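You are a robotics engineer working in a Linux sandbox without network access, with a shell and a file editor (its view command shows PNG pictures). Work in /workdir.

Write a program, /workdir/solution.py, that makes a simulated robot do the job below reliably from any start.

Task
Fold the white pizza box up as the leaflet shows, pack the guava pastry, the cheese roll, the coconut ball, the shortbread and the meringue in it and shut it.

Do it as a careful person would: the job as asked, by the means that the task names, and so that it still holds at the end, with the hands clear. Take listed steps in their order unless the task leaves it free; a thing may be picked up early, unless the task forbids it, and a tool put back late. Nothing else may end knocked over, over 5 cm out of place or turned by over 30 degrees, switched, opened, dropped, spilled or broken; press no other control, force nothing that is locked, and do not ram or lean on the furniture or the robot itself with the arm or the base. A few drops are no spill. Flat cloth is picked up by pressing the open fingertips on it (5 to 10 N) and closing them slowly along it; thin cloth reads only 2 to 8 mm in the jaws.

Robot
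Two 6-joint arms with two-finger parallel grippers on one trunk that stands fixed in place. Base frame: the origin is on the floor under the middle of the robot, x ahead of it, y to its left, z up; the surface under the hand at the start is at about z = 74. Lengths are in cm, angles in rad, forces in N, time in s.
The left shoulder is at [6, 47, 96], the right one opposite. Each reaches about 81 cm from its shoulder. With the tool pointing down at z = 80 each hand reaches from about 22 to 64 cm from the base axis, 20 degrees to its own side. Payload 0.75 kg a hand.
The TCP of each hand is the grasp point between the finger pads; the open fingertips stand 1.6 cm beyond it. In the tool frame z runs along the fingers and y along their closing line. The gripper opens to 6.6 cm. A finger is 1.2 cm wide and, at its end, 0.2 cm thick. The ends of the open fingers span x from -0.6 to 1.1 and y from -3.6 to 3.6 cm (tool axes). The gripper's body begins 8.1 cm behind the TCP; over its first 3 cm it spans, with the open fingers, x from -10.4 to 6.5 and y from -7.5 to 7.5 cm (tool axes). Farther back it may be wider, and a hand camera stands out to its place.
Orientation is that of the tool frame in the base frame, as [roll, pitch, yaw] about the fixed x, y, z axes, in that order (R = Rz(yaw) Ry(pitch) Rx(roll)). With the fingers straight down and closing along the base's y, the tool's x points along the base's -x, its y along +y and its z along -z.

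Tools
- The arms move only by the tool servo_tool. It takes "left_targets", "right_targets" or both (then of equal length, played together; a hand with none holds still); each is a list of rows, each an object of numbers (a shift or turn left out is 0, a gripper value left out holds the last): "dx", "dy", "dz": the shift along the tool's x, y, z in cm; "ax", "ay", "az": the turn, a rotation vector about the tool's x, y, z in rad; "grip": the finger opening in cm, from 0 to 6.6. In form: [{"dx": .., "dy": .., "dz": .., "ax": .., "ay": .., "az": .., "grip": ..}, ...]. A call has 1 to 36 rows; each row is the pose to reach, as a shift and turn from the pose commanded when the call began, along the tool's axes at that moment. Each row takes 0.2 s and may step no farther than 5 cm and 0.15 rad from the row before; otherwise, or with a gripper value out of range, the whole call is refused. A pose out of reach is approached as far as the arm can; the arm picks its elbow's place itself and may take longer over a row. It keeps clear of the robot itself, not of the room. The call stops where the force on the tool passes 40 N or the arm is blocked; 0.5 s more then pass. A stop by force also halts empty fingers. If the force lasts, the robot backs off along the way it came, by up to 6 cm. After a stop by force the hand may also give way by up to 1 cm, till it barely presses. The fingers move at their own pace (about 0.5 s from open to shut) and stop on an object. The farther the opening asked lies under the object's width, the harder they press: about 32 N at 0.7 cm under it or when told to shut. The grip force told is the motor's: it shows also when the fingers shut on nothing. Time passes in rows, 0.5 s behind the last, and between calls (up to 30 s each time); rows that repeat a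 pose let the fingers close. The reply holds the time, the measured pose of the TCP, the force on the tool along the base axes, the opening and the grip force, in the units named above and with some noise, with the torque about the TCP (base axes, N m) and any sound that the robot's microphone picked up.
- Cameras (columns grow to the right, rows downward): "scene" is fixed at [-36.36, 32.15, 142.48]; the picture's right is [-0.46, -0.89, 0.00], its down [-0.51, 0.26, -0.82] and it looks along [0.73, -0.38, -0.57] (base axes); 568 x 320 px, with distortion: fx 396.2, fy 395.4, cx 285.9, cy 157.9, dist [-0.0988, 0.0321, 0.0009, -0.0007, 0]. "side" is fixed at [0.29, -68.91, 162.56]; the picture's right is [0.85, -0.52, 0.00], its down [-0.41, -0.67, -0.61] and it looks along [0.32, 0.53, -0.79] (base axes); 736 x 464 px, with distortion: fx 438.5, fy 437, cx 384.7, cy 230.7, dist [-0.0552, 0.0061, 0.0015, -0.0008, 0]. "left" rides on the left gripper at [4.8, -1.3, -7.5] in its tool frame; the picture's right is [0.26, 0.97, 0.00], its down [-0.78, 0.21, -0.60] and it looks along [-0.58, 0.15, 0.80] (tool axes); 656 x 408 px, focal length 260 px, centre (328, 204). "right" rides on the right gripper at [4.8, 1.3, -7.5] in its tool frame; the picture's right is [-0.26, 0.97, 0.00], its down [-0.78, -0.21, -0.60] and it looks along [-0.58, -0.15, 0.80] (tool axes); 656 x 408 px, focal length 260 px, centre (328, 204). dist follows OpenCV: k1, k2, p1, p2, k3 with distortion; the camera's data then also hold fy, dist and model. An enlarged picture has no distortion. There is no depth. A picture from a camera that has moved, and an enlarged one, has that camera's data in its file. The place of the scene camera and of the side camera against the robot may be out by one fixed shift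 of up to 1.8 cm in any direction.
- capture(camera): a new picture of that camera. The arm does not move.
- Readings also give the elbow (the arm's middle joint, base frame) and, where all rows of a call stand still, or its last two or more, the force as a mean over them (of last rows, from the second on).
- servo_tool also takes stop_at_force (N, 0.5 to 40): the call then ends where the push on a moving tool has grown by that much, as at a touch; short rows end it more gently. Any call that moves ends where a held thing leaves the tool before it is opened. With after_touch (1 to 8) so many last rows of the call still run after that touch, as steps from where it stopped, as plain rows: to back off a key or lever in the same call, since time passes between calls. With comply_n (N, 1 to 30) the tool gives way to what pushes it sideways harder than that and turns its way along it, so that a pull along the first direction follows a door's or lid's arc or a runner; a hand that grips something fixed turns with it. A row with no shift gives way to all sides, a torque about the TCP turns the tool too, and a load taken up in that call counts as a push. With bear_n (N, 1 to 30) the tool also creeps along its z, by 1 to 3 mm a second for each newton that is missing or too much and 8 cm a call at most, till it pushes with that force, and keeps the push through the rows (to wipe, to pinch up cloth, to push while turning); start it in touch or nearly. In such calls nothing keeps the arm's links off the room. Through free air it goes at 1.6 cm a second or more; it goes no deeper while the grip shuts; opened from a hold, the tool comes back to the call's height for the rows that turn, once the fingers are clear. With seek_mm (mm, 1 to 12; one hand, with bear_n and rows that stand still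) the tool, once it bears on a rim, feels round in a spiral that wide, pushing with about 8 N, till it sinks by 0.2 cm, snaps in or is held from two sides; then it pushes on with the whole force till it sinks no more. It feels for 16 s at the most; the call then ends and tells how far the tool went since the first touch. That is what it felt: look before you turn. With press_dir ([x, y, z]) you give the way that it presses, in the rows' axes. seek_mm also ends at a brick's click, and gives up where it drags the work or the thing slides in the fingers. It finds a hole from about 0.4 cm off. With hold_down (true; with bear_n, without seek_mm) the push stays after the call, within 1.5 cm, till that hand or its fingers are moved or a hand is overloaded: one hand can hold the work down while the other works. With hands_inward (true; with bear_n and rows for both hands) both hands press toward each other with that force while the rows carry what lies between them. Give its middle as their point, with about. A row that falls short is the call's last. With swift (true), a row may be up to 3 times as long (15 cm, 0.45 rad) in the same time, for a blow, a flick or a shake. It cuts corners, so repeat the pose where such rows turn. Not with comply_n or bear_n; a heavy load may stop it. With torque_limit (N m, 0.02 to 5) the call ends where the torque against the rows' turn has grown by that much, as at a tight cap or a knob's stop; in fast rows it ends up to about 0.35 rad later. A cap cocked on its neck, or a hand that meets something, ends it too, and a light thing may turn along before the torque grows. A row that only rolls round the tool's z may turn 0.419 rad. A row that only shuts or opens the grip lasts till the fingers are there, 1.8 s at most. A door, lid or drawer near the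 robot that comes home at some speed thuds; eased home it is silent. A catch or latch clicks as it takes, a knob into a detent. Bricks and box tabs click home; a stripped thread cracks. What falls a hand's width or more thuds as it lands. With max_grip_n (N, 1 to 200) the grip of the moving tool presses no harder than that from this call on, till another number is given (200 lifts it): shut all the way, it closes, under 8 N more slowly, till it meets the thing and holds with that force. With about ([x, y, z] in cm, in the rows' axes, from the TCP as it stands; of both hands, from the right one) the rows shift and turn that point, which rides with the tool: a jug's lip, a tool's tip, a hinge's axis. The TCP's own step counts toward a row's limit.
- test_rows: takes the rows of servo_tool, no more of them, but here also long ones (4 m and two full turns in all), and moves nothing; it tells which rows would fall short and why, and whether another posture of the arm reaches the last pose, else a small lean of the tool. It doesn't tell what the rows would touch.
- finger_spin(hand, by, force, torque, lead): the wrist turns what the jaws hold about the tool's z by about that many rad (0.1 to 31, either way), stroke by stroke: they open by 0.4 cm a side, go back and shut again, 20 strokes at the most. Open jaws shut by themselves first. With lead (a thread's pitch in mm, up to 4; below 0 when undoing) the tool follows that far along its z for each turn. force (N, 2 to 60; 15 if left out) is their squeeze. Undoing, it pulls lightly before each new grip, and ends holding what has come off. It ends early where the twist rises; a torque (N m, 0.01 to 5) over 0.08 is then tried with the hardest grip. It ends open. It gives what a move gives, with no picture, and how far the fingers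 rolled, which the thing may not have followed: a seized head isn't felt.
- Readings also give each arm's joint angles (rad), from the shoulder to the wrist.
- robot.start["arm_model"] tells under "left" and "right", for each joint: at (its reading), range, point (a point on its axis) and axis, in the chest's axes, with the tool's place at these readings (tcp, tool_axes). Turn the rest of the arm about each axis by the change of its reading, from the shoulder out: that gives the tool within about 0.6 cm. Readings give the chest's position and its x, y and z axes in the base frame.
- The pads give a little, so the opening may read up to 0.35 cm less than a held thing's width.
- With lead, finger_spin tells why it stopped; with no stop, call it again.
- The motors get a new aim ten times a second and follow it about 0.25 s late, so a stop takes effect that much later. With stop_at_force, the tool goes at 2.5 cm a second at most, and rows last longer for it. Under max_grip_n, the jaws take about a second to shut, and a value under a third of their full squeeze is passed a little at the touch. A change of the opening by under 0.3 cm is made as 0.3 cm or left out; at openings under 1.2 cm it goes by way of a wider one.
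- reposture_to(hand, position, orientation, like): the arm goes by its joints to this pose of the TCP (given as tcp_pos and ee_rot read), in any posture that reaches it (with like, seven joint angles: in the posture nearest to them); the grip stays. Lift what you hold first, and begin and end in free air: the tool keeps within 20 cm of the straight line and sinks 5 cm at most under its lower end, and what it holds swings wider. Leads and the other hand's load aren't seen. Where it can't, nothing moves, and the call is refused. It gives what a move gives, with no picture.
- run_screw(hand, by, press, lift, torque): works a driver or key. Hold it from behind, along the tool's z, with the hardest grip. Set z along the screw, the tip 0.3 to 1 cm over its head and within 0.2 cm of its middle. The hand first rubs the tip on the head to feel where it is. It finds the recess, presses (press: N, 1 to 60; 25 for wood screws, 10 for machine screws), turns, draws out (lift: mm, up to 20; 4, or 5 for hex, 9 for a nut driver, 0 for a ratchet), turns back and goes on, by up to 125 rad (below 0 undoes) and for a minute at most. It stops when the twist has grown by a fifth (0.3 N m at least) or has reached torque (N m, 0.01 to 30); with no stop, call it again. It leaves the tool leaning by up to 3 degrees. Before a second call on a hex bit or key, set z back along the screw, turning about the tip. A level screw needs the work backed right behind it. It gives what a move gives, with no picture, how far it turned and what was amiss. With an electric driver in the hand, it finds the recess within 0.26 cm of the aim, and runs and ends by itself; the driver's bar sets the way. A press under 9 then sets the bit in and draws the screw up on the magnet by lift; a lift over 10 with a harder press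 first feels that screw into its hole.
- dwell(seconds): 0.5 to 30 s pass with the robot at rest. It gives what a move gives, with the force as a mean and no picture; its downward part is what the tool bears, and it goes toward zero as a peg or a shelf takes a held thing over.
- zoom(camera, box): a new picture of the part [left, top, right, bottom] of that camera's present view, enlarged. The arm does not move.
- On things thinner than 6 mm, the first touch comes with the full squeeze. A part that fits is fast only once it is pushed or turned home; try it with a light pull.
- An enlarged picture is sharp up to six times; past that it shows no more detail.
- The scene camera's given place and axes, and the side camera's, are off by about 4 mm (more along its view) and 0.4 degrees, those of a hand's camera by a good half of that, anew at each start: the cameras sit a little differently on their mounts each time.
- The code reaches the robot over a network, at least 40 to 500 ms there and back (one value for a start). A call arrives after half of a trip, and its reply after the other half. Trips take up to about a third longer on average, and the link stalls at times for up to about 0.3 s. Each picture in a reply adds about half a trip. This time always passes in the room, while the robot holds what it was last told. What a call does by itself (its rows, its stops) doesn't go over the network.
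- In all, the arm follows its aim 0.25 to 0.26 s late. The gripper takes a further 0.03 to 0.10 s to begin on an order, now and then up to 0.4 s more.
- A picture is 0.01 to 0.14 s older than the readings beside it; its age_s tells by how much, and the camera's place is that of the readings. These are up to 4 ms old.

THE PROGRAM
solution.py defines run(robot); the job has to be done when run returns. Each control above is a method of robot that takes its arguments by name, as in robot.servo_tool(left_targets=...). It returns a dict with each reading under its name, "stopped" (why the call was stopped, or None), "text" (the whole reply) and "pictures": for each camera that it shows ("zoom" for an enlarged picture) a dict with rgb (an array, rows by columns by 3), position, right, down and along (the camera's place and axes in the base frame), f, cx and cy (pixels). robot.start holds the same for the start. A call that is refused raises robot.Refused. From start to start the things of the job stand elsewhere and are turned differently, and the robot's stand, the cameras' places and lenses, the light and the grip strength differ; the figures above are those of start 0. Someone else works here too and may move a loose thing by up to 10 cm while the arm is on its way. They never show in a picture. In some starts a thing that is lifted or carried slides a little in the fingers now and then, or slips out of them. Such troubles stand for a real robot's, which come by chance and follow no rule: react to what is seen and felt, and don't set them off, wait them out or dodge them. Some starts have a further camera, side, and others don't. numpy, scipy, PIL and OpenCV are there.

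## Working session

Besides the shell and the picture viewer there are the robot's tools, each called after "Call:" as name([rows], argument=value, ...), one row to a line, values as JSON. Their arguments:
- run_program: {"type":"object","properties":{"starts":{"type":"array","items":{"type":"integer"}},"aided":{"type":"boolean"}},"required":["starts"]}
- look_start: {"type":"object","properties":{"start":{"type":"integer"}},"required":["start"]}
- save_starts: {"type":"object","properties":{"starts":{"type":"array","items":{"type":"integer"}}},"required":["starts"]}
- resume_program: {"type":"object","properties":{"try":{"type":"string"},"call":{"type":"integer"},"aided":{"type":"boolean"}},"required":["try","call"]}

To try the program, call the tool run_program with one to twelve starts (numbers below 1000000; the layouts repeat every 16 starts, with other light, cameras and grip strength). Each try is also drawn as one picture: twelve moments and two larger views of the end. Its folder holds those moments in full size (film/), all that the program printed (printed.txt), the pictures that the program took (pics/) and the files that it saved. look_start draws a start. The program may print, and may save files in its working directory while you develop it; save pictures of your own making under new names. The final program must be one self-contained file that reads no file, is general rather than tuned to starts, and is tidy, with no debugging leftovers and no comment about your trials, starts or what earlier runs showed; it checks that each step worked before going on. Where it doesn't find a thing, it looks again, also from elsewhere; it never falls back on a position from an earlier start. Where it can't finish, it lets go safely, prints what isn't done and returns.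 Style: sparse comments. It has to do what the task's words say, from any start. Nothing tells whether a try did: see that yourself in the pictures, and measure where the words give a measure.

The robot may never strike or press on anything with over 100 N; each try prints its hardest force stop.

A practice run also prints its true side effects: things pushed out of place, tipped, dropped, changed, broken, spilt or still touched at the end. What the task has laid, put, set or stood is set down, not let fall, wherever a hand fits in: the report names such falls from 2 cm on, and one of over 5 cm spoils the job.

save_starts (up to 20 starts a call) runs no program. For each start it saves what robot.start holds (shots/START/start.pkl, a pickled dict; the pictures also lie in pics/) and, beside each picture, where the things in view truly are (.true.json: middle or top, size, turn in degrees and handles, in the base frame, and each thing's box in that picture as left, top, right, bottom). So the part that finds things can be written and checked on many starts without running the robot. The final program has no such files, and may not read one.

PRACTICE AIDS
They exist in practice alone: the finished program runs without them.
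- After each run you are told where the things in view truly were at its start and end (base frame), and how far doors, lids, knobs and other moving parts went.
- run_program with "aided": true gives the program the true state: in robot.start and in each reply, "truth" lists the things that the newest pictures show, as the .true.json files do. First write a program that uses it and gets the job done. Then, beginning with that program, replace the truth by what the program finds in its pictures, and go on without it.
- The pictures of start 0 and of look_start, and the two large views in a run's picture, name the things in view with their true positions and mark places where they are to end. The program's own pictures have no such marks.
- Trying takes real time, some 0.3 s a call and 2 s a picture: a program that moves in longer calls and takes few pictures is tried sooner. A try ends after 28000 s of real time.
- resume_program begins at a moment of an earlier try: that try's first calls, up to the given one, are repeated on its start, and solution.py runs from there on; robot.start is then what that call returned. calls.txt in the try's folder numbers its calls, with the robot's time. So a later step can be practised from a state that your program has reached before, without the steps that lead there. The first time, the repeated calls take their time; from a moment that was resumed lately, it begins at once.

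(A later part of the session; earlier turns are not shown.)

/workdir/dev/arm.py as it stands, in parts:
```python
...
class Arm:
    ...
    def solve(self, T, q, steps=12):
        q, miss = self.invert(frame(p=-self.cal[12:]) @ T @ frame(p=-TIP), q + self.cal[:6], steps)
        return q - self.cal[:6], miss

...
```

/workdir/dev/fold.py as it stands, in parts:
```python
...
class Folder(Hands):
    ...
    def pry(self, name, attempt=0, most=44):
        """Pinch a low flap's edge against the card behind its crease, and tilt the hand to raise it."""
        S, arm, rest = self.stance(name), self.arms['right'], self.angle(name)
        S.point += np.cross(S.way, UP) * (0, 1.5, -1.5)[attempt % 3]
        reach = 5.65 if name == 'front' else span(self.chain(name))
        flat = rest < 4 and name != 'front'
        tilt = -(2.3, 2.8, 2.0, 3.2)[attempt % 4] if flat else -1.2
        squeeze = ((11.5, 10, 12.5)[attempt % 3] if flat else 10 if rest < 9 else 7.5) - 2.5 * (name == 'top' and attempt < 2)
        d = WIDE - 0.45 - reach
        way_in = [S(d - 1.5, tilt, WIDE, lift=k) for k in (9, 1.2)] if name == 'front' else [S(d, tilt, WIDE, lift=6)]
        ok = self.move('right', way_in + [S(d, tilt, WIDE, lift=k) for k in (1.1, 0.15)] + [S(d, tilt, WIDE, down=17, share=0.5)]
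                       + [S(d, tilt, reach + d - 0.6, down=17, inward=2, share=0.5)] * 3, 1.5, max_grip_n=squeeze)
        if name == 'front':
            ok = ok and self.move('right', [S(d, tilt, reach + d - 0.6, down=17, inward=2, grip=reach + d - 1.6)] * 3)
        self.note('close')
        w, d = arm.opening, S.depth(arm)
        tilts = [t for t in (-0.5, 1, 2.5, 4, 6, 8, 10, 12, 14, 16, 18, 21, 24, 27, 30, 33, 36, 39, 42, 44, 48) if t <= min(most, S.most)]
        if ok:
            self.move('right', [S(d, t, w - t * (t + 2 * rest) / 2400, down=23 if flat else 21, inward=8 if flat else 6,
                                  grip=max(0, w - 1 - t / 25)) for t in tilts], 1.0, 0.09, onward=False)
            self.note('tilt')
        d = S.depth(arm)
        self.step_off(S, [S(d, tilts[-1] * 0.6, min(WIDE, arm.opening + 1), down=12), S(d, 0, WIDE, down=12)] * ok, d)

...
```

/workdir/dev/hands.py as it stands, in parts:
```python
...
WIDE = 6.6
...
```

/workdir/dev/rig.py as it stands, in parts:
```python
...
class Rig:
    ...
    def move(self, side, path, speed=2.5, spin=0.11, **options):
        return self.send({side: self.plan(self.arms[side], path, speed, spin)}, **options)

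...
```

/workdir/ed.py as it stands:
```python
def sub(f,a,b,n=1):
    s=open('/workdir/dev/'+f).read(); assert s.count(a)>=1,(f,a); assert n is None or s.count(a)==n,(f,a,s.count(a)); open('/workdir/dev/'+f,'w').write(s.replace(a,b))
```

```bash
cd /workdir; cat > pa.py <<'EOF'
import json,glob,sys,numpy as np
P=[]
for f in sorted(glob.glob('runs/062_start*/log.txt')):
    for l in open(f):
        if l.startswith('P '):
            p=json.loads(l[2:]); p['run']=f.split('/')[1]; P.append(p)
print(len(P))
Q=[p for p in P if p['rest'] is not None and p['rest']<1.3 and p['peak'] is not None]
print(len(Q))
ok=np.array([p['peak']>6 for p in Q])
print('ok',ok.mean())
from collections import Counter
for key in ('name','run'):
    for n in sorted({p[key] for p in Q}):
        m=np.array([p[key]==n for p in Q]); print(n,m.sum(),round(ok[m].mean(),2))
keys='tilt share sh2 G I D D0 I0 c along step d w g dd bx'.split()
for k in keys:
    v=np.array([p[k] for p in Q]); qs=np.quantile(v,[0,.25,.5,.75,1]); 
    print(k.ljust(6),' '.join('[%.1f-%.1f] %.2f'%(qs[i],qs[i+1],ok[(v>=qs[i])&(v<=qs[i+1])].mean()) for i in range(4)))
keys='tilt share sh2 G I D D0 I0 c along step d'.split()
X=np.array([[p[k] for k in keys] for p in Q]); mu,sd=X.mean(0),X.std(0); Z=(X-mu)/sd
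runs=sorted({p['run'] for p in Q}); R=np.array([[p['run']==r for r in runs] for p in Q],float); N=np.array([[p['name']=='side+'] for p in Q],float)
A=np.c_[Z,Z[:,[0,3,11]]**2,R,N]; w=np.zeros(A.shape[1])
for _ in range(50):
    pr=1/(1+np.exp(-A@w)); H=A.T@(A*(pr*(1-pr))[:,None])+0.5*np.eye(len(w)); w+=np.linalg.solve(H,A.T@(ok-pr)-0.5*w)
se=np.sqrt(np.diag(np.linalg.inv(H)))
for n,a,b in zip(keys+['tilt2','G2','d2']+runs+['side'],w,se): print(n,round(a,2),'+-',round(b,2))
print(Counter(p['stop'][:30] for p in Q))
print(np.round(np.quantile([p['slid'] for p in Q if p['slid'] is not None],[0,.1,.5,.9,1]),2))
print(np.histogram([p['peak'] for p in Q],bins=[-1,1,2,4,6,8,10,12,20,90]))
EOF
python3 pa.py
```

```text
386
384
ok 0.7734375
flap 20 0.9
side+ 237 0.69
wing+ 124 0.91
wing- 3 0.67
062_start64 15 0.67
062_start76 68 0.71
062_start79 74 0.78
062_start88 84 0.86
062_start93 70 0.77
062_start94 73 0.75
tilt   [-3.4--2.9] 0.81 [-2.9--2.4] 0.79 [-2.4--1.9] 0.79 [-1.9--1.5] 0.70
share  [0.0-0.3] 0.78 [0.3-0.5] 0.76 [0.5-0.7] 0.74 [0.7-1.0] 0.81
sh2    [0.0-0.0] 0.77 [0.0-0.0] 0.77 [0.0-0.4] 0.77 [0.4-0.4] 0.78
G      [10.0-13.9] 0.82 [13.9-16.7] 0.80 [16.7-20.1] 0.78 [20.1-24.0] 0.69
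I      [5.0-8.1] 0.77 [8.1-11.2] 0.83 [11.2-13.6] 0.76 [13.6-16.0] 0.73
D      [18.1-20.1] 0.82 [20.1-22.7] 0.72 [22.7-25.1] 0.79 [25.1-27.0] 0.76
D0     [13.0-15.3] 0.78 [15.3-17.3] 0.74 [17.3-19.5] 0.75 [19.5-21.9] 0.82
I0     [0.0-1.9] 0.75 [1.9-3.8] 0.75 [3.8-5.8] 0.79 [5.8-8.0] 0.80
c      [0.3-0.5] 0.76 [0.5-0.7] 0.74 [0.7-0.9] 0.79 [0.9-1.1] 0.80
along  [-2.5--1.3] 0.76 [-1.3--0.0] 0.74 [-0.0-1.1] 0.81 [1.1-2.5] 0.78
step   [1.0-1.3] 0.74 [1.3-1.6] 0.77 [1.6-1.9] 0.80 [1.9-2.2] 0.78
d      [0.5-1.0] 0.91 [1.0-1.5] 0.94 [1.5-1.8] 0.85 [1.8-2.3] 0.40
w      [-1.1--0.6] 0.62 [-0.6--0.4] 0.71 [-0.4--0.2] 0.83 [-0.2-0.2] 0.93
g      [0.0-3.1] 0.35 [3.1-7.2] 0.88 [7.2-9.7] 0.96 [9.7-19.3] 0.91
dd     [-0.8--0.2] 0.53 [-0.2--0.1] 0.79 [-0.1-0.1] 0.86 [0.1-0.9] 0.91
bx     [25.6-38.4] 0.76 [38.4-39.4] 0.77 [39.4-40.4] 0.79 [40.4-44.9] 0.77
tilt -0.27 +- 0.15
share 0.05 +- 0.14
sh2 -0.09 +- 0.15
G -0.34 +- 0.15
I -0.1 +- 0.15
D 0.0 +- 0.15
D0 0.11 +- 0.15
I0 0.15 +- 0.15
c 0.05 +- 0.14
along -0.06 +- 0.14
step 0.08 +- 0.15
d -1.14 +- 0.16
tilt2 0.23 +- 0.17
G2 0.14 +- 0.15
d2 -0.53 +- 0.15
062_start64 1.65 +- 0.65
062_start76 2.48 +- 0.46
062_start79 2.73 +- 0.46
062_start88 2.71 +- 0.45
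062_start93 2.39 +- 0.43
062_start94 2.34 +- 0.42
side -1.27 +- 0.32
Counter({'': 375, 'stopped in row 5 (right hand):': 2, 'stopped in row 4 (right hand):': 2, 'stopped in row 3 (right hand):': 2, 'stopped in row 6 (right hand):': 2, 'stopped in row 2 (right hand):': 1})
[-3.  -1.7 -0.9 -0.2  1. ]
(array([ 68,   9,   0,  10,   9, 160, 119,   9,   0]), array([-1,  1,  2,  4,  6,  8, 10, 12, 20, 90]))
```

```bash
cd /workdir; cat > pa2.py <<'EOF'
import json,glob,sys,numpy as np
P=[]
for f in sorted(glob.glob('runs/062_start*/log.txt')):
    for l in open(f):
        if l.startswith('P '):
            p=json.loads(l[2:]); p['run']=f.split('/')[1]; P.append(p)
for name,cond in (('wing',lambda p:p['name']!='side+'),('side',lambda p:p['name']=='side+' and p['d']<1.6)):
    Q=[p for p in P if p['rest'] is not None and p['rest']<1.3 and p['peak'] is not None and cond(p)]
    ok=np.array([p['peak']>6 for p in Q]); print(name,len(Q),ok.mean())
    for k in 'tilt share sh2 G I D D0 I0 c along step d w g dd bx'.split():
        v=np.array([p[k] for p in Q]); qs=np.quantile(v,[0,.25,.5,.75,1]); 
        print(k.ljust(6),' '.join('[%.1f-%.1f] %.2f'%(qs[i],qs[i+1],ok[(v>=qs[i])&(v<=qs[i+1])].mean()) for i in range(4)))
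    for p in Q:
        if p['peak']<=6: print('  ',p['run'][-2:],p['name'],' '.join('%s %.1f'%(k,p[k]) for k in 'tilt G I D D0 I0 c d w g dd w1 g1 peak bx'.split()),p['stop'][:16])
EOF
python3 pa2.py
```

```text
wing 147 0.9047619047619048
tilt   [-3.4--2.9] 0.97 [-2.9--2.5] 0.97 [-2.5--2.0] 0.86 [-2.0--1.5] 0.81
share  [0.0-0.2] 0.95 [0.2-0.4] 0.86 [0.4-0.7] 0.92 [0.7-1.0] 0.89
sh2    [0.0-0.0] 0.91 [0.0-0.0] 0.91 [0.0-0.4] 0.90 [0.4-0.4] 0.90
G      [10.0-13.6] 0.95 [13.6-16.4] 0.95 [16.4-20.0] 0.92 [20.0-24.0] 0.81
I      [5.0-8.3] 0.86 [8.3-11.0] 0.95 [11.0-13.7] 0.95 [13.7-16.0] 0.86
D      [18.1-19.8] 0.86 [19.8-22.1] 0.92 [22.1-24.7] 0.86 [24.7-27.0] 0.95
D0     [13.1-15.2] 0.95 [15.2-17.4] 0.86 [17.4-20.0] 0.89 [20.0-21.9] 0.92
I0     [0.0-1.7] 0.84 [1.7-3.6] 0.92 [3.6-5.7] 0.92 [5.7-7.9] 0.95
c      [0.3-0.5] 0.92 [0.5-0.7] 0.92 [0.7-0.9] 0.89 [0.9-1.1] 0.89
along  [-2.5--1.2] 0.95 [-1.2--0.0] 0.89 [-0.0-1.3] 0.81 [1.3-2.4] 0.95
step   [1.0-1.3] 0.84 [1.3-1.6] 0.95 [1.6-1.8] 0.86 [1.8-2.2] 0.97
d      [0.5-1.1] 0.86 [1.1-1.5] 0.92 [1.5-1.8] 0.95 [1.8-2.3] 0.89
w      [-0.9--0.5] 0.95 [-0.5--0.3] 0.84 [-0.3--0.1] 0.95 [-0.1-0.2] 0.89
g      [0.1-6.2] 0.92 [6.2-8.8] 0.92 [8.8-11.4] 0.95 [11.4-19.3] 0.84
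dd     [-0.8--0.1] 0.86 [-0.1-0.0] 0.89 [0.0-0.2] 0.92 [0.2-0.9] 0.95
bx     [25.6-38.3] 0.89 [38.3-39.4] 0.97 [39.4-40.4] 0.84 [40.4-44.7] 0.92
   79 wing+ tilt -2.4 G 15.6 I 14.4 D 26.0 D0 17.5 I0 2.2 c 0.8 d 1.8 w 0.0 g 16.2 dd 0.0 w1 0.2 g1 0.1 peak 1.4 bx 44.7 stopped in row 4
   79 wing- tilt -2.8 G 18.7 I 7.4 D 22.5 D0 16.6 I0 2.8 c 0.3 d 1.0 w -0.2 g 3.2 dd -0.2 w1 -1.3 g1 0.0 peak 0.9 bx 44.2 
   88 wing+ tilt -2.4 G 21.0 I 5.8 D 21.3 D0 14.1 I0 1.5 c 0.5 d 0.8 w -0.4 g 6.8 dd -0.1 w1 -0.8 g1 3.6 peak 1.9 bx 40.1 stopped in row 3
   88 wing+ tilt -3.0 G 23.5 I 6.6 D 19.7 D0 14.2 I0 1.1 c 0.4 d 2.3 w -0.4 g 3.9 dd -0.1 w1 -1.3 g1 0.0 peak 0.9 bx 39.2 
   88 flap tilt -1.6 G 12.3 I 11.2 D 22.1 D0 15.2 I0 1.6 c 0.4 d 1.9 w 0.0 g 12.3 dd 0.0 w1 -1.2 g1 0.1 peak 0.1 bx 40.3 
   88 flap tilt -2.5 G 20.0 I 15.0 D 18.9 D0 20.0 I0 6.0 c 0.9 d 1.3 w 0.0 g 17.2 dd 0.1 w1 -1.3 g1 0.1 peak 0.3 bx 40.6 
   93 wing+ tilt -1.6 G 21.7 I 8.8 D 24.1 D0 15.2 I0 1.6 c 0.7 d 0.7 w -0.6 g 5.4 dd -0.3 w1 -1.2 g1 0.0 peak 0.1 bx 28.2 
   93 wing+ tilt -1.9 G 19.0 I 7.6 D 18.1 D0 18.0 I0 3.2 c 0.6 d 1.6 w -0.4 g 7.3 dd 0.0 w1 -1.3 g1 0.0 peak 0.9 bx 31.8 
   93 wing+ tilt -1.8 G 13.4 I 15.4 D 26.1 D0 16.5 I0 1.4 c 1.0 d 1.2 w 0.1 g 12.4 dd 0.3 w1 0.5 g1 0.2 peak 0.8 bx 32.5 stopped in row 5
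   93 wing+ tilt -1.6 G 23.5 I 14.2 D 19.3 D0 21.7 I0 7.8 c 0.7 d 2.2 w -0.4 g 9.8 dd 0.3 w1 -1.3 g1 0.0 peak 1.5 bx 34.0 
   94 wing+ tilt -1.6 G 15.8 I 14.0 D 20.5 D0 21.3 I0 5.6 c 0.6 d 1.2 w -0.2 g 11.0 dd -0.1 w1 -1.3 g1 0.2 peak 1.3 bx 39.5 
   94 wing+ tilt -2.3 G 21.8 I 12.4 D 24.3 D0 19.5 I0 4.1 c 1.1 d 1.9 w -0.5 g 16.6 dd 0.1 w1 -1.0 g1 0.2 peak 1.4 bx 39.9 stopped in row 2
   94 wing+ tilt -1.8 G 21.6 I 9.9 D 18.1 D0 18.0 I0 4.7 c 0.8 d 0.5 w -0.4 g 12.8 dd 0.2 w1 -1.4 g1 0.1 peak 0.1 bx 40.4 
   94 wing+ tilt -2.4 G 23.4 I 7.2 D 24.3 D0 17.1 I0 0.2 c 0.9 d 0.6 w -0.7 g 6.3 dd -0.3 w1 -1.2 g1 0.1 peak 0.1 bx 39.5 
side 133 0.9398496240601504
tilt   [-3.4--3.0] 1.00 [-3.0--2.4] 0.91 [-2.4--2.0] 0.91 [-2.0--1.5] 0.94
share  [0.0-0.3] 0.97 [0.3-0.6] 0.88 [0.6-0.8] 0.94 [0.8-1.0] 0.97
sh2    [0.0-0.0] 0.97 [0.0-0.0] 0.97 [0.0-0.4] 0.94 [0.4-0.4] 0.88
G      [10.1-14.2] 0.97 [14.2-17.9] 0.94 [17.9-20.1] 0.94 [20.1-23.6] 0.91
I      [5.1-7.6] 0.88 [7.6-10.9] 1.00 [10.9-13.3] 0.94 [13.3-16.0] 0.94
D      [18.1-20.3] 0.94 [20.3-23.2] 0.94 [23.2-25.4] 0.97 [25.4-26.9] 0.88
D0     [13.1-15.2] 0.91 [15.2-17.5] 0.97 [17.5-19.5] 0.94 [19.5-21.9] 0.94
I0     [0.1-2.0] 0.94 [2.0-4.3] 0.97 [4.3-6.2] 0.91 [6.2-7.9] 0.94
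c      [0.3-0.5] 0.91 [0.5-0.6] 0.97 [0.6-0.9] 0.91 [0.9-1.1] 0.94
along  [-2.5--1.0] 0.91 [-1.0-0.1] 0.97 [0.1-1.2] 1.00 [1.2-2.5] 0.88
step   [1.0-1.3] 0.94 [1.3-1.6] 0.91 [1.6-1.9] 0.94 [1.9-2.2] 0.97
d      [0.5-0.7] 0.88 [0.7-1.0] 0.97 [1.0-1.3] 0.97 [1.3-1.6] 0.94
w      [-1.0--0.5] 0.94 [-0.5--0.4] 0.97 [-0.4--0.2] 0.94 [-0.2-0.2] 0.91
g      [0.0-5.3] 0.97 [5.3-7.8] 0.88 [7.8-9.5] 0.94 [9.5-17.8] 0.94
dd     [-0.7--0.2] 1.00 [-0.2--0.0] 1.00 [-0.0-0.1] 0.88 [0.1-0.8] 0.88
bx     [26.2-38.5] 0.91 [38.5-39.5] 0.91 [39.5-40.4] 0.94 [40.4-44.9] 0.97
   64 side+ tilt -2.8 G 14.1 I 13.2 D 23.2 D0 14.9 I0 0.4 c 0.4 d 0.7 w -0.1 g 6.8 dd 0.0 w1 0.2 g1 0.1 peak 1.4 bx 39.4 stopped in row 5
   79 side+ tilt -2.3 G 20.1 I 7.2 D 20.7 D0 20.8 I0 5.5 c 0.7 d 0.5 w -0.1 g 16.3 dd 0.1 w1 -1.4 g1 0.2 peak 0.0 bx 40.4 
   88 side+ tilt -1.6 G 15.6 I 16.0 D 26.2 D0 14.6 I0 4.3 c 0.8 d 0.8 w -0.5 g 8.1 dd 0.2 w1 0.1 g1 0.5 peak 1.3 bx 39.7 stopped in row 6
   93 side+ tilt -2.3 G 19.2 I 6.3 D 26.6 D0 15.6 I0 6.8 c 0.9 d 0.6 w -0.7 g 6.0 dd 0.2 w1 -1.3 g1 0.1 peak 0.0 bx 29.8 
   93 side+ tilt -2.4 G 20.7 I 6.8 D 25.7 D0 14.5 I0 7.7 c 0.4 d 1.2 w -0.2 g 6.8 dd 0.2 w1 -1.6 g1 0.0 peak 0.7 bx 31.1 stopped in row 6
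   93 side+ tilt -2.8 G 21.0 I 12.2 D 19.2 D0 18.0 I0 1.2 c 1.0 d 0.7 w -0.8 g 5.0 dd -0.0 w1 -1.3 g1 0.0 peak 0.0 bx 33.8 
   94 side+ tilt -1.7 G 16.4 I 13.6 D 19.7 D0 20.4 I0 4.7 c 0.4 d 1.4 w -0.0 g 7.6 dd -0.0 w1 0.5 g1 0.1 peak 1.0 bx 38.5 stopped in row 4
   94 side+ tilt -2.6 G 21.3 I 6.0 D 26.7 D0 18.5 I0 4.8 c 0.6 d 1.6 w -0.2 g 9.5 dd -0.0 w1 -0.5 g1 0.1 peak 1.4 bx 39.1 stopped in row 3
```

```bash
cd /workdir; python3 - <<'EOF'
from ed import sub
sub('fold.py','''        flat = rest < 4 and name != 'front'
        tilt = -(2.3, 2.8, 2.0, 3.2)[attempt % 4] if flat else -1.2
        squeeze = ((11.5, 10, 12.5)[attempt % 3] if flat else 10 if rest < 9 else 7.5) - 2.5 * (name == 'top' and attempt < 2)
        d = WIDE - 0.45 - reach
        way_in = [S(d - 1.5, tilt, WIDE, lift=k) for k in (9, 1.2)] if name == 'front' else [S(d, tilt, WIDE, lift=6)]
        ok = self.move('right', way_in + [S(d, tilt, WIDE, lift=k) for k in (1.1, 0.15)] + [S(d, tilt, WIDE, down=17, share=0.5)]
                       + [S(d, tilt, reach + d - 0.6, down=17, inward=2, share=0.5)] * 3, 1.5, max_grip_n=squeeze)
''','''        flat, d = rest < 4 and name != 'front', WIDE - 0.45 - reach
        tilt, squeeze, wedge = -1.2, (10 if rest < 9 else 7.5) - 2.5 * (name == 'top'), 0
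        if flat and name == 'top' and attempt < 2:
            tilt, squeeze = (-2.3, -2.8)[attempt], (9, 7.5)[attempt]
        elif flat:
            tilt, squeeze, wedge, d = (-3.0, -2.7, -3.3)[attempt % 3], (12.5, 14, 11.5, 15)[attempt % 4], 2.5, min(d, 1.5)
        wide = min(WIDE, reach + d + 0.45)
        way_in = [S(d - 1.5, tilt, wide, lift=k) for k in (9, 1.2)] if name == 'front' else [S(d, tilt, wide, lift=6)]
        ok = self.move('right', way_in + [S(d, tilt, wide, lift=k) for k in (1.1, 0.15)] + [S(d, tilt, wide, down=17, share=0.5)]
                       + [S(d, tilt, reach + d - 0.6, down=17, inward=2 + wedge, share=0.5)] * 3, 1.5, max_grip_n=squeeze)
''')
sub('fold.py','''down=23 if flat else 21, inward=8 if flat else 6,
                                  grip=''','''down=21 + 1.5 * flat, inward=6 + 2 * flat + wedge * (t < 9),
                                  grip=''')
EOF
cp solution.py exp/pry062.py; cp bak/driver.py solution.py; cat solution.py; cat dev/tracing.py; cat dev/job.py; cat dev/pack.py
```

```text
import sys; sys.path[:0]=['/workdir/dev','/workdir/exp']
from tracing import *
from job import *
def run(robot):
    g=traced(Job)(Counted(robot))
    guard(lambda: log('LEFT',g.work()))
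from dbg import *
import dbg
def traced(cls):
    class T(cls):
        def note(s,tag,side='right'): dbg._state(s,tag,side); s.keep()
        def note_seen(s,side,seen):
            T={t['name']:t for t in s.reply.get('truth',[])}; b=tbox(s.reply.get('truth',[])); o=s.x[BOX][:2]-b[0][:2] if b else getattr(s,'o',np.zeros(2)); s.o=o
            log(f'   spot {side[0]} #{s.robot.n}',' | '.join(f'{n[:3]}{"*"*(n in s.packed)} ({p[0]:.1f} {p[1]:.1f} {np.degrees(p[2]):.0f}) m{p[3]:.2f}'+(' e(%.1f %.1f)'%tuple(p[:2]-o-T[n]['centre'][:2]) if n in T else '') for n,p in seen.items()))
        def keep(s):
            if isinstance(s.robot,Counted):
                d={k:v for k,v in s.__dict__.items() if k not in('robot','seen','reply','shots')}
                pickle.dump((s.robot.n,d),open(f'ck_{s.robot.n}.pkl','wb'))
        def best_fit(s,views,guesses,*a,**k):
            view=views[-1]; side=view.side; x0=s.x.copy(); P0=s.P.copy(); ok=super().best_fit(views,guesses,*a,**k); f=s.seen[1]; tr=s.reply.get('truth',[]); b=tbox(tr); tf=tfolds(tr)
            if f:
                fo=dict(zip(FOLDS,f['x'][FOLD])); e=f['x'][BOX]-b[0] if b else np.zeros(3)
                log(f'   {"ok" if ok else "NO"} {side[0]} #{s.robot.n} n{f["count"]} s{f["share"]:.2f} u{f["surprise"]:.0f} at({f["x"][BOX][0]:.1f} {f["x"][BOX][1]:.1f} {np.degrees(f["x"][BOX][2]):.1f}) off({e[0]:.1f} {e[1]:.1f} {np.degrees(e[2]):.1f})',' '.join(f'{k}={v:.0f}'+(f'!{tf[k]:.0f}' if k in tf and abs(tf[k]-v)>3 else '') for k,v in fo.items() if abs(v-x0[FOLD][FOLDS.index(k)])>1.5 or f['before'][FOLD,FOLD][FOLDS.index(k)].max()>20 or abs(tf.get(k,v)-v)>3))
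            else: log('   NO fit')
            pickle.dump(dict(side=side,rgb=cv2.imencode('.jpg',view.rgb,[cv2.IMWRITE_JPEG_QUALITY,97])[1],K=view.K,x=x0,P=P0,q=view.q,w=s.arms[side].opening,truth=tr,guesses=guesses[:40],fixed=set(s.fixed),load=s.load,more=[(cv2.imencode('.jpg',v.rgb,[cv2.IMWRITE_JPEG_QUALITY,97])[1],v.q) for v in views[:-1]],args=(a,k)),open(f'look_{s.robot.n}.pkl','wb'))
            return ok
    return T
def guard(f):
    import traceback; t=time.time(); log('begin',time.strftime('%T'))
    try: f()
    except (Exception,Timeout): log(traceback.format_exc()[-900:])
    log('end',time.strftime('%T'),round(time.time()-t),'cpu',round(time.process_time()))
from pack import *


class Job(Packer):
    def fold_sides(self):
        for name in SIDES:
            self.crease(name, 78)

    def fold_ears(self):
        for name in ('fear+', 'bear+', 'bear-', 'fear-'):
            self.tuck_ear(name)
            if name[0] == 'f':
                self.press_ear(name)

    def fold_front(self):
        self.crease('top', 73)
        if self.folds['inner'] > self.folds['top']:
            self.crease('top', 80)
        self.crease('front', 39)

    def fold_lid(self):
        for name in ('wing-', 'wing+'):
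            self.crease(name, 86, 2)
        self.crease('flap', 71)
        for name in ('bear+', 'bear-'):
            self.press_ear(name)

    def retreat(self):
        """Put down what is held, and bring both hands up and away from the box."""
        if self.load:
            self.put_back()
        for side in ('left', 'right'):
            if self.arms[side].pose()[2, 3] < TABLE + 9:
                self.back_off(side, 7, WIDE if side == 'right' else None)
            self.park(side)

    def work(self):
        """Do the steps in turn, each again after a fresh look if it fails. Gives what is not done."""
        steps = [('finding the box', self.survey), ('folding the sides up', self.fold_sides),
                 ('folding the ears in', self.fold_ears), ('raising the front wall', self.fold_front),
                 ('rolling the front wall in', self.roll_in), ('creasing the wings and the flap', self.fold_lid),
                 ('raising the lid', self.raise_lid), ('packing the pastries', self.pack), ('shutting the lid', self.shut_lid)]
        troubles = (Unfinished, OutOfReach, self.robot.Refused)
        failures = 0
        while steps and failures < 3:
            try:
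                if failures:
                    self.retreat()
                    self.overview()
                steps[0][1]()
                self.note('DONE ' + steps[0][0])
                steps, failures = steps[1:], 0
            except troubles as trouble:
                print(f'{steps[0][0]}: {trouble}')
                self.note(f'TROUBLE {steps[0][0]}: {trouble!r}')
                failures += 1
        try:
            self.retreat()
        except troubles as trouble:
            print(f'clearing the hands: {trouble}')
        return [name for name, _ in steps]


def run(robot):
    left = Job(robot).work()
    print('Not done: ' + ', '.join(left) if left else 'The box is folded, packed and shut.')
from lid import *
from pastry import *

INSIDE = np.array([[-9.9, -8.5], [9.9, 7.7]])
PLACES = np.array([(x, y) for x in (-6.2, 0, 6.2) for y in (3.4, -4.2)])
SPOTS = np.stack(np.meshgrid(np.arange(-7.7, 7.8, 0.7), np.arange(-6.3, 5.7, 0.7)), -1).reshape(-1, 2)
LEANS = (0, 10, 18, 25, 31, 37, 43)
CARRYING, GENTLE = 7.2, 3.0
# Soft pastries dent before the grip's force limit acts, so the jaws stop at these openings.
SNUG = {'guava pastry': 4.0, 'cheese roll': 2.25}


class Relief:
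    """The heights of the box and the pastries, widened by a margin."""
    CELL, CORNER = 0.2, np.array([0.0, -100.0])

    def __init__(self, box, folds, pastries, margin):
        self.z = np.zeros((500, 800), np.float32)
        for name, F in list(panel_frames(folds).items())[1:]:
            poly, (n, d) = np.array(PANELS[name][3]), PRISMS[name]
            P = np.stack(np.meshgrid(*(np.arange(a, b, 0.12) for a, b in zip(poly.min(0), poly.max(0))), (-0.13, 0.13)), -1).reshape(-1, 3)
            P = apply(box @ F, P[(P @ n.T < d + 0.01).all(1)])
            np.maximum.at(self.z, self.cells(P), P[:, 2] - TABLE)
        for name, place in pastries.items():
            for ring in pastry_points(name, place).reshape(-1, len(COMPASS), 3):
                top = cv2.fillConvexPoly(np.zeros_like(self.z), np.c_[self.cells(ring)[::-1]].astype(np.int32), ring[0, 2] - TABLE + 0.5)
                self.z = np.maximum(self.z, top)
        k = 2 * round(margin / self.CELL) + 1
        self.z = cv2.dilate(self.z, cv2.getStructuringElement(cv2.MORPH_ELLIPSE, (k, k)))
        self.z += margin * (self.z > 0)

    def cells(self, P):
        ij = np.clip(((P[..., :2] - self.CORNER) / self.CELL).round().astype(int), 0, np.array(self.z.shape) - 1)
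        return ij[..., 0], ij[..., 1]

    def clears(self, P):
        return (P[..., 2] - TABLE > self.z[self.cells(P)]).all(-1)


def grasp(place, yaw, lean):
    """The hand's pose round a pastry, leaning back toward its camera."""
    R, rise = upright(yaw, lean, yaw + 180), 0.45 + 0.45 * np.sin(np.radians(lean))
    return frame(R, np.array([*place[:2], TABLE + FOOT + rise]) + 0.5 * R[:, 2] * [1, 1, 0])


def hand_points(T, opening):
    return apply(T, np.vstack([HULL[::2], fingers(opening)]))


def apart(A, B):
    return np.linalg.norm(gap(A, B) * [1, 1, 0, 0, 0, 10])


class Packer(Shutter):
    def __init__(self, robot):
        super().__init__(robot)
        self.loose, self.packed, self.last, self.vacated = {}, {}, {}, []

    def pastries(self, but=None):
        B = self.box()
        inside = {n: np.r_[apply(B, [*p[:2], 0])[:2], p[2] + self.x[BOX][2]] for n, p in self.packed.items()}
        return {n: p for n, p in {**self.loose, **inside}.items() if n != but}

    def reliefs(self, but):
        return [Relief(self.box(), self.folds, self.pastries(but), margin) for margin in (0.2, 0.5, 0.9)]

    def can_lift(self, side, T):
        return self.reaches(side, T) and self.reaches(side, raised(T, CARRYING))

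    def picks(self, side, name, lean, reliefs):
        """Yaws at which a hand can take a pastry, each with a cost."""
        width, length, radius = PASTRIES[name][:3]
        place, arm = self.loose[name], self.arms[side]
        period, found = 10 if 2 * radius == length else 90 if width == length else 180, {}
        for turn in range(0, 360, 10):
            yaw, askew = np.degrees(place[2]) + 90 + turn, min(turn % period, -turn % period)
            T = grasp(place, yaw, lean)
            room = askew <= 20 and arm.slack(T) > 0.8 and sum(r.clears(hand_points(T, min(WIDE, width + 1.8))) for r in reliefs)
            if room and self.can_lift(side, T):
                found[yaw] = 0.8 * (3 - room) + 0.3 * max(0, 3 - arm.slack(T)) + askew ** 2 / 300
        return found

    def puts(self, name, lean, reliefs):
        """Places and yaws at which a pastry can be let go in the box, cheapest first."""
        width, B, found = PASTRIES[name][0], self.box(), []
        free = [p for p in PLACES if all(np.linalg.norm(p - q[:2]) > 3.5 for q in self.packed.values())]
        away = np.linalg.norm(SPOTS[:, None] - (free or PLACES), axis=2).min(1)
        spots = apply(B, np.c_[SPOTS, 0 * away]) * [1, 1, 0]
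        for yaw in np.degrees(self.x[BOX][2]) + np.arange(0, 360, 15):
            body = pastry_body(name, (0, 0, np.radians(yaw - 90)))
            P = np.vstack([hand_points(grasp((0, 0), yaw, lean), width + 0.9), body + 0.1 * UP])
            flat = (body @ B[:3, :3])[:, :2]
            fits = np.flatnonzero(((SPOTS + flat.min(0) > INSIDE[0]) & (SPOTS + flat.max(0) < INSIDE[1])).all(1))
            for relief, cost in zip(reliefs, (3, 0.7, 0)):
                fits = fits[relief.clears(spots[fits, None] + P[P[:, 2] < TABLE + 15])]
                found += [(cost + 0.6 * away[i] ** 1.5, spots[i], yaw) for i in fits]
        return sorted(found, key=lambda f: f[0])

    def first_put(self, side, lean, puts):
        """The cheapest of these puts that a hand reaches."""
        for cost, spot, yaw in puts:
            T = grasp(spot, yaw, lean)
            slack = self.arms[side].slack(T)
            if slack > 1.2 and all(self.can_lift(side, frame(p=step) @ T) for step in ((0, 0, 0), (0.7, -0.7 * np.sign(PARK[side][1, 3]), 0))):
                return cost + (0.08 * min(slack, 12) if side == 'left' else 0.8), spot, yaw
        return None

    def plan_carry(self, name, relay=None):
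        """The best hand, lean and yaw to take a pastry with, and where and at what yaw to put it."""
        reliefs, plans = self.reliefs(name), []
        for lean in LEANS:
            if plans and min(p[0] for p in plans) < 0.07 * lean:
                break
            picks = {side: self.picks(side, name, lean, reliefs) for side in CAL}
            if relay is not None:
                puts = [(0, relay, yaw) for yaw in range(0, 360, 15)
                        if reliefs[1].clears(np.vstack([hand_points(grasp(relay, yaw, lean), WIDE), pastry_body(name, (*relay, np.radians(yaw - 90)))]))]
            else:
                puts = self.puts(name, lean, reliefs) if any(picks.values()) else []
            for side in filter(picks.get, CAL):
                put = self.first_put(side, lean, puts)
                if put:
                    more, yaw = min((c + abs((y - put[2] + 180) % 360 - 180) / 200, y) for y, c in picks[side].items())
                    plans.append((put[0] + more + 0.07 * lean, side, lean, yaw, *put[1:]))
        return min(plans, key=lambda p: p[0])[1:] if plans else None

    def spot(self, view):
        """Note the pastries that a picture shows, in the box or outside it."""
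        seen = spot_pastries(view, self.camera(view))
        for name, place in list(seen.items()):
            known = [n for n, p in self.pastries().items() if np.linalg.norm(place[:2] - p[:2]) < 2]
            if place[3] > 0.22 and known:
                if name not in known:
                    del seen[name]
                continue
            for other, p in self.pastries().items():
                if other == name or np.linalg.norm(place[:2] - p[:2]) < 2:
                    self.loose.pop(other, None), self.packed.pop(other, None)
            P = apply(inv(self.box()), pastry_points(name, place))[:, :2]
            if ((P > INSIDE[0] - 0.6) & (P < INSIDE[1] + 0.6)).all():
                self.packed[name] = np.r_[P.mean(0), place[2] - self.x[BOX][2]]
            else:
                self.loose[name] = place[:3]
            self.last[name] = place[:2]
        self.note_seen(view.side, seen)
        return seen

    def note_seen(self, side, seen):
        pass

    def look_at(self, side, point, turn=0.0, distance=31.0):
        """Point a hand's camera at a place on the table, if the arm can."""
        x, y = np.array(point) - self.arms[side].point[1][:2]
        yaw = np.degrees(np.arctan2(y, x))
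        for lean in (0, 12, 24):
            R = upright(yaw + turn, lean, yaw + 180)
            T = frame(R, np.array([*point, TABLE]) - R @ (MOUNT[side][:3, 3] - TIP + distance * np.array([-0.29, -0.04 * MOUNT[side][1, 3], 0.96])))
            if self.arms[side].slack(T) > 3 and self.reaches(side, T):
                self.use(side)
                self.hop(side, T, WIDE, 18)
                return True
        return False

    def find_pastries(self):
        """Look over the table, and in and round the box, until every pastry is accounted for."""
        middle = self.x[BOX][:2]
        places = [('left', p) for n, p in self.last.items() if n not in self.pastries()]
        if not self.loose:
            places += [('left', p) for p in ((40, 20), (47, 11), (32, 20), (56, 18), middle + [0, 13])]
            places += [('right', middle + d) for d in ((0, 0), (-2, 12), (14, 4), (16, -14), (-4, -22))]
        for turn, distance in ((0, 31), (70, 27), (-70, 24)):
            for side, point in places:
                if len(self.pastries()) == len(PASTRIES):
                    return
                if self.look_at(side, point, turn, distance):
                    self.spot(self.shot(side))

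    def close_in(self, side, name, lean, yaw, trust):
        """Stand over a pastry and measure it. Gives the pose to grasp it in, or None if it isn't there."""
        first = self.loose[name]
        period = np.pi / (1 + (name == 'guava pastry')) if 2 * PASTRIES[name][2] != PASTRIES[name][1] else 1e-3

        def aim():
            turned = (self.loose[name][2] - first[2] + period / 2) % period - period / 2
            return grasp(self.loose[name], yaw + np.degrees(turned), lean), abs(turned)

        for back in (9.0, 4.8, 9.0):
            self.hop(side, aim()[0] @ frame(p=[0, 0, -back]), WIDE, 8 * (back > 5))
            seen = name in self.spot(self.shot(side))
            if not seen and back > 5 and not trust:
                self.loose.pop(name, None)
            if name not in self.loose or np.linalg.norm((self.loose[name] - first)[:2]) > 2 or aim()[1] > 0.3:
                return None
            if seen and back < 5:
                break
        return aim()[0]

    def reach_down(self, side, above, T, opening=None):
        self.move(side, [(above, opening)], 2)
        self.learn(side)
        return self.move(side, [(above, opening), (T, opening)], 1.2)

    def holds(self, side):
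        arm = self.arms[side]
        return arm.opening > 1.2 and (arm.opening > arm.grip + 0.3 or self.reply[side + '_grip_force'] > 0.7)

    def set_down(self, side, T):
        arm = self.arms[side]
        self.reach_down(side, raised(T, 1.5), T)
        held = self.holds(side)
        opening = min(WIDE, arm.opening + 0.9)
        self.note('down', side)
        self.move(side, [(T, opening)] * 3 + [(raised(T, 2), opening), (raised(T, CARRYING), opening)], 1.5)
        self.load = None
        return held

    def put_back(self):
        self.hop(self.load, raised(self.origin, CARRYING), None, CARRYING + 1.2)
        self.set_down(self.load, self.origin)

    def confirm(self, view):
        """Whether a picture, much hidden by pastries, shows the box about where it was."""
        x, P, B = self.x.copy(), self.P.copy(), self.box()
        self.loosen(0.5, 0.015)
        if self.best_fit([view], self.rivals(), least=45, share=0.45) and apart(B, self.box()) < 1.5:
            return True
        self.store(x, P)
        return False

    def check_box(self, side):
        """See where the box is with the loaded hand's camera, or else whether the other's shows it moved."""
        x, P, B = self.x.copy(), self.P.copy(), self.box()
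        if self.confirm(self.shot(side)):
            return True
        seen = self.glance([self.shot(OTHER[side])], drift=1.5)
        if apart(B, self.box()) < 2:
            self.store(x, P)
        return seen

    def carry(self, name, plan, trust, relay=False):
        side, lean, take, spot, yaw = plan
        arm, (width, length, *_) = self.arms[side], PASTRIES[name]
        self.use(side)
        T = self.close_in(side, name, lean, take, trust)
        if T is None or not self.can_lift(side, T):
            return
        self.reach_down(side, T @ frame(p=[0, 0, -3.5]), T, min(WIDE, width + 1.8))
        shutting = [*np.linspace(width + 1.4, SNUG[name], 7), *[None] * 6] if name in SNUG else [0] * 11
        self.move(side, [(T, w) for w in shutting], max_grip_n=GENTLE)
        self.note('taken', side)
        origin = self.loose.pop(name)
        if not self.holds(side) or arm.opening > min(6.3, width + 1.3):
            self.move(side, [(T, WIDE)] * 3 + [(raised(T, CARRYING), WIDE)])
            return
        self.move(side, [(raised(T, 1), None), (raised(T, CARRYING), None)], 1.5)
        self.load, self.origin = side, T
        for _ in range(3):
            if self.holds(side):
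                self.hop(side, raised(grasp(spot, yaw, lean), CARRYING), None, CARRYING + 1.2)
            self.note('carried', side)
            if not self.holds(side):
                self.load = None
                return
            B = self.box()
            if not relay and not self.check_box(side):
                break
            place = self.box() @ inv(B) @ grasp(spot, yaw, lean)
            if apart(B, self.box()) < 1.2 and self.can_lift(side, place):
                if self.set_down(side, place) and not relay:
                    self.packed[name] = np.r_[apply(inv(B), [*spot[:2], 0])[:2], np.radians(yaw - 90) - self.x[BOX][2]]
                    self.vacated.append(origin[:2])
                self.hop(side, self.above(side, raised(place, CARRYING), 3), WIDE)
                view = self.shot(side)
                self.confirm(view)
                self.spot(view)
                return
            put = self.first_put(side, lean, self.puts(name, lean, self.reliefs(name)))
            if put is None:
                break
            _, spot, yaw = put
        self.put_back()
        self.park('left')
        self.overview()

    def filled(self, view):
        """The packed pastries whose places show their colour; those that touch have no outlines of their own."""
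        eye, tint = self.camera(view), tints(view)[0]['golden']
        floor = np.percentile(sample(tint, view.project(eye, apply(self.box(), np.c_[SPOTS, 0 * SPOTS[:, 0]]))[None]), 30)
        for name in self.packed:
            uv = view.project(eye, np.c_[self.pastries()[name][:2] + COMPASS, np.full(len(COMPASS), TABLE + 1.7)])[None]
            if (view.inside(uv) & (sample(view.hidden, uv) == 0) & (sample(tint, uv) > floor + 0.17)).mean() > 0.6:
                yield name

    def check_packed(self):
        """Look into the box; a pastry that doesn't show there is looked for outside."""
        seen = set()
        for turn in (0, 60, -60):
            if seen != set(PASTRIES) and self.look_at('right', self.x[BOX][:2], turn, 29) and self.see():
                seen |= {*self.spot(self.seen[0]), *self.filled(self.seen[0])}
        doubtful = {n: self.packed.pop(n) for n in set(self.packed) - seen}
        self.find_pastries()
        self.packed.update({n: p for n, p in doubtful.items() if n not in self.pastries()})
        return not self.loose

    def pack(self):
        tries = dict.fromkeys(PASTRIES, 0)
        if self.look_at('left', self.x[BOX][:2], distance=25):
            self.glance([self.shot('left')], drift=0.3)
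        for _ in range(22):
            if len(self.packed) == len(PASTRIES) and self.check_packed():
                return
            self.find_pastries()
            shoulder = self.arms['left'].point[1][:2]
            names = sorted(self.loose, key=lambda n: -max(60, np.linalg.norm(self.loose[n][:2] - shoulder)) - PASTRIES[n][1] + 3 * tries[n])
            name, plan = next(((n, p) for n in names for p in [self.plan_carry(n)] if p), (None, None))
            relay = plan is None
            if relay:
                spots = sorted(self.vacated, key=lambda p: np.linalg.norm(p - self.arms['right'].point[1][:2]))
                name, plan = next(((n, p) for n in names for s in spots[:3] if np.linalg.norm(s - self.loose[n][:2]) > 4
                                   for p in [self.plan_carry(n, s)] if p), (None, None))
            if plan is None:
                break
            self.note(f'plan {name} {plan[:2]} {plan[2]:.0f} {plan[4]:.0f} {np.round(plan[3][:2], 1)}')
            self.carry(name, plan, tries[name] % 2 == 1, relay)
            tries[name] += 1
        if len(self.packed) < len(PASTRIES):
            raise Unfinished('not packed: ' + ', '.join(n for n in PASTRIES if n not in self.packed))
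```

```bash
cd /workdir/dev; grep -n -E "note|choice|^import|^from|time\b" model.py arm.py paint.py rig.py scene.py hands.py fold.py roll.py lid.py pastry.py pack.py job.py | grep -v -E "^\S+\s+self\.note\(" ; awk 'length>150' model.py arm.py paint.py rig.py scene.py hands.py fold.py roll.py lid.py pastry.py pack.py job.py | wc -l; python3 -m pyflakes --version; which ruff flake8 black
```

```text
model.py:1:import copy
model.py:2:import numpy as np
model.py:3:import cv2
model.py:4:from scipy.spatial.transform import Rotation as Rot
arm.py:1:from model import *
paint.py:1:from arm import *
rig.py:1:from paint import *
rig.py:2:import re
rig.py:3:import time
scene.py:1:from rig import *
hands.py:1:from scene import *
hands.py:75:    def note(self, tag, side='right'):
fold.py:1:from hands import *
roll.py:1:from fold import *
lid.py:1:from roll import *
lid.py:2:from functools import partial
lid.py:27:                self.choice = turn
pastry.py:1:from scene import *
pack.py:1:from lid import *
pack.py:2:from pastry import *
pack.py:145:        self.note_seen(view.side, seen)
pack.py:148:    def note_seen(self, side, seen):
job.py:1:from pack import *
3
python3.13: No module named pyflakes
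which: no ruff in (/usr/local/sbin:/usr/local/bin:/usr/sbin:/usr/bin:/sbin:/bin)
which: no flake8 in (/usr/local/sbin:/usr/local/bin:/usr/sbin:/usr/bin:/sbin:/bin)
which: no black in (/usr/local/sbin:/usr/local/bin:/usr/sbin:/usr/bin:/sbin:/bin)
```

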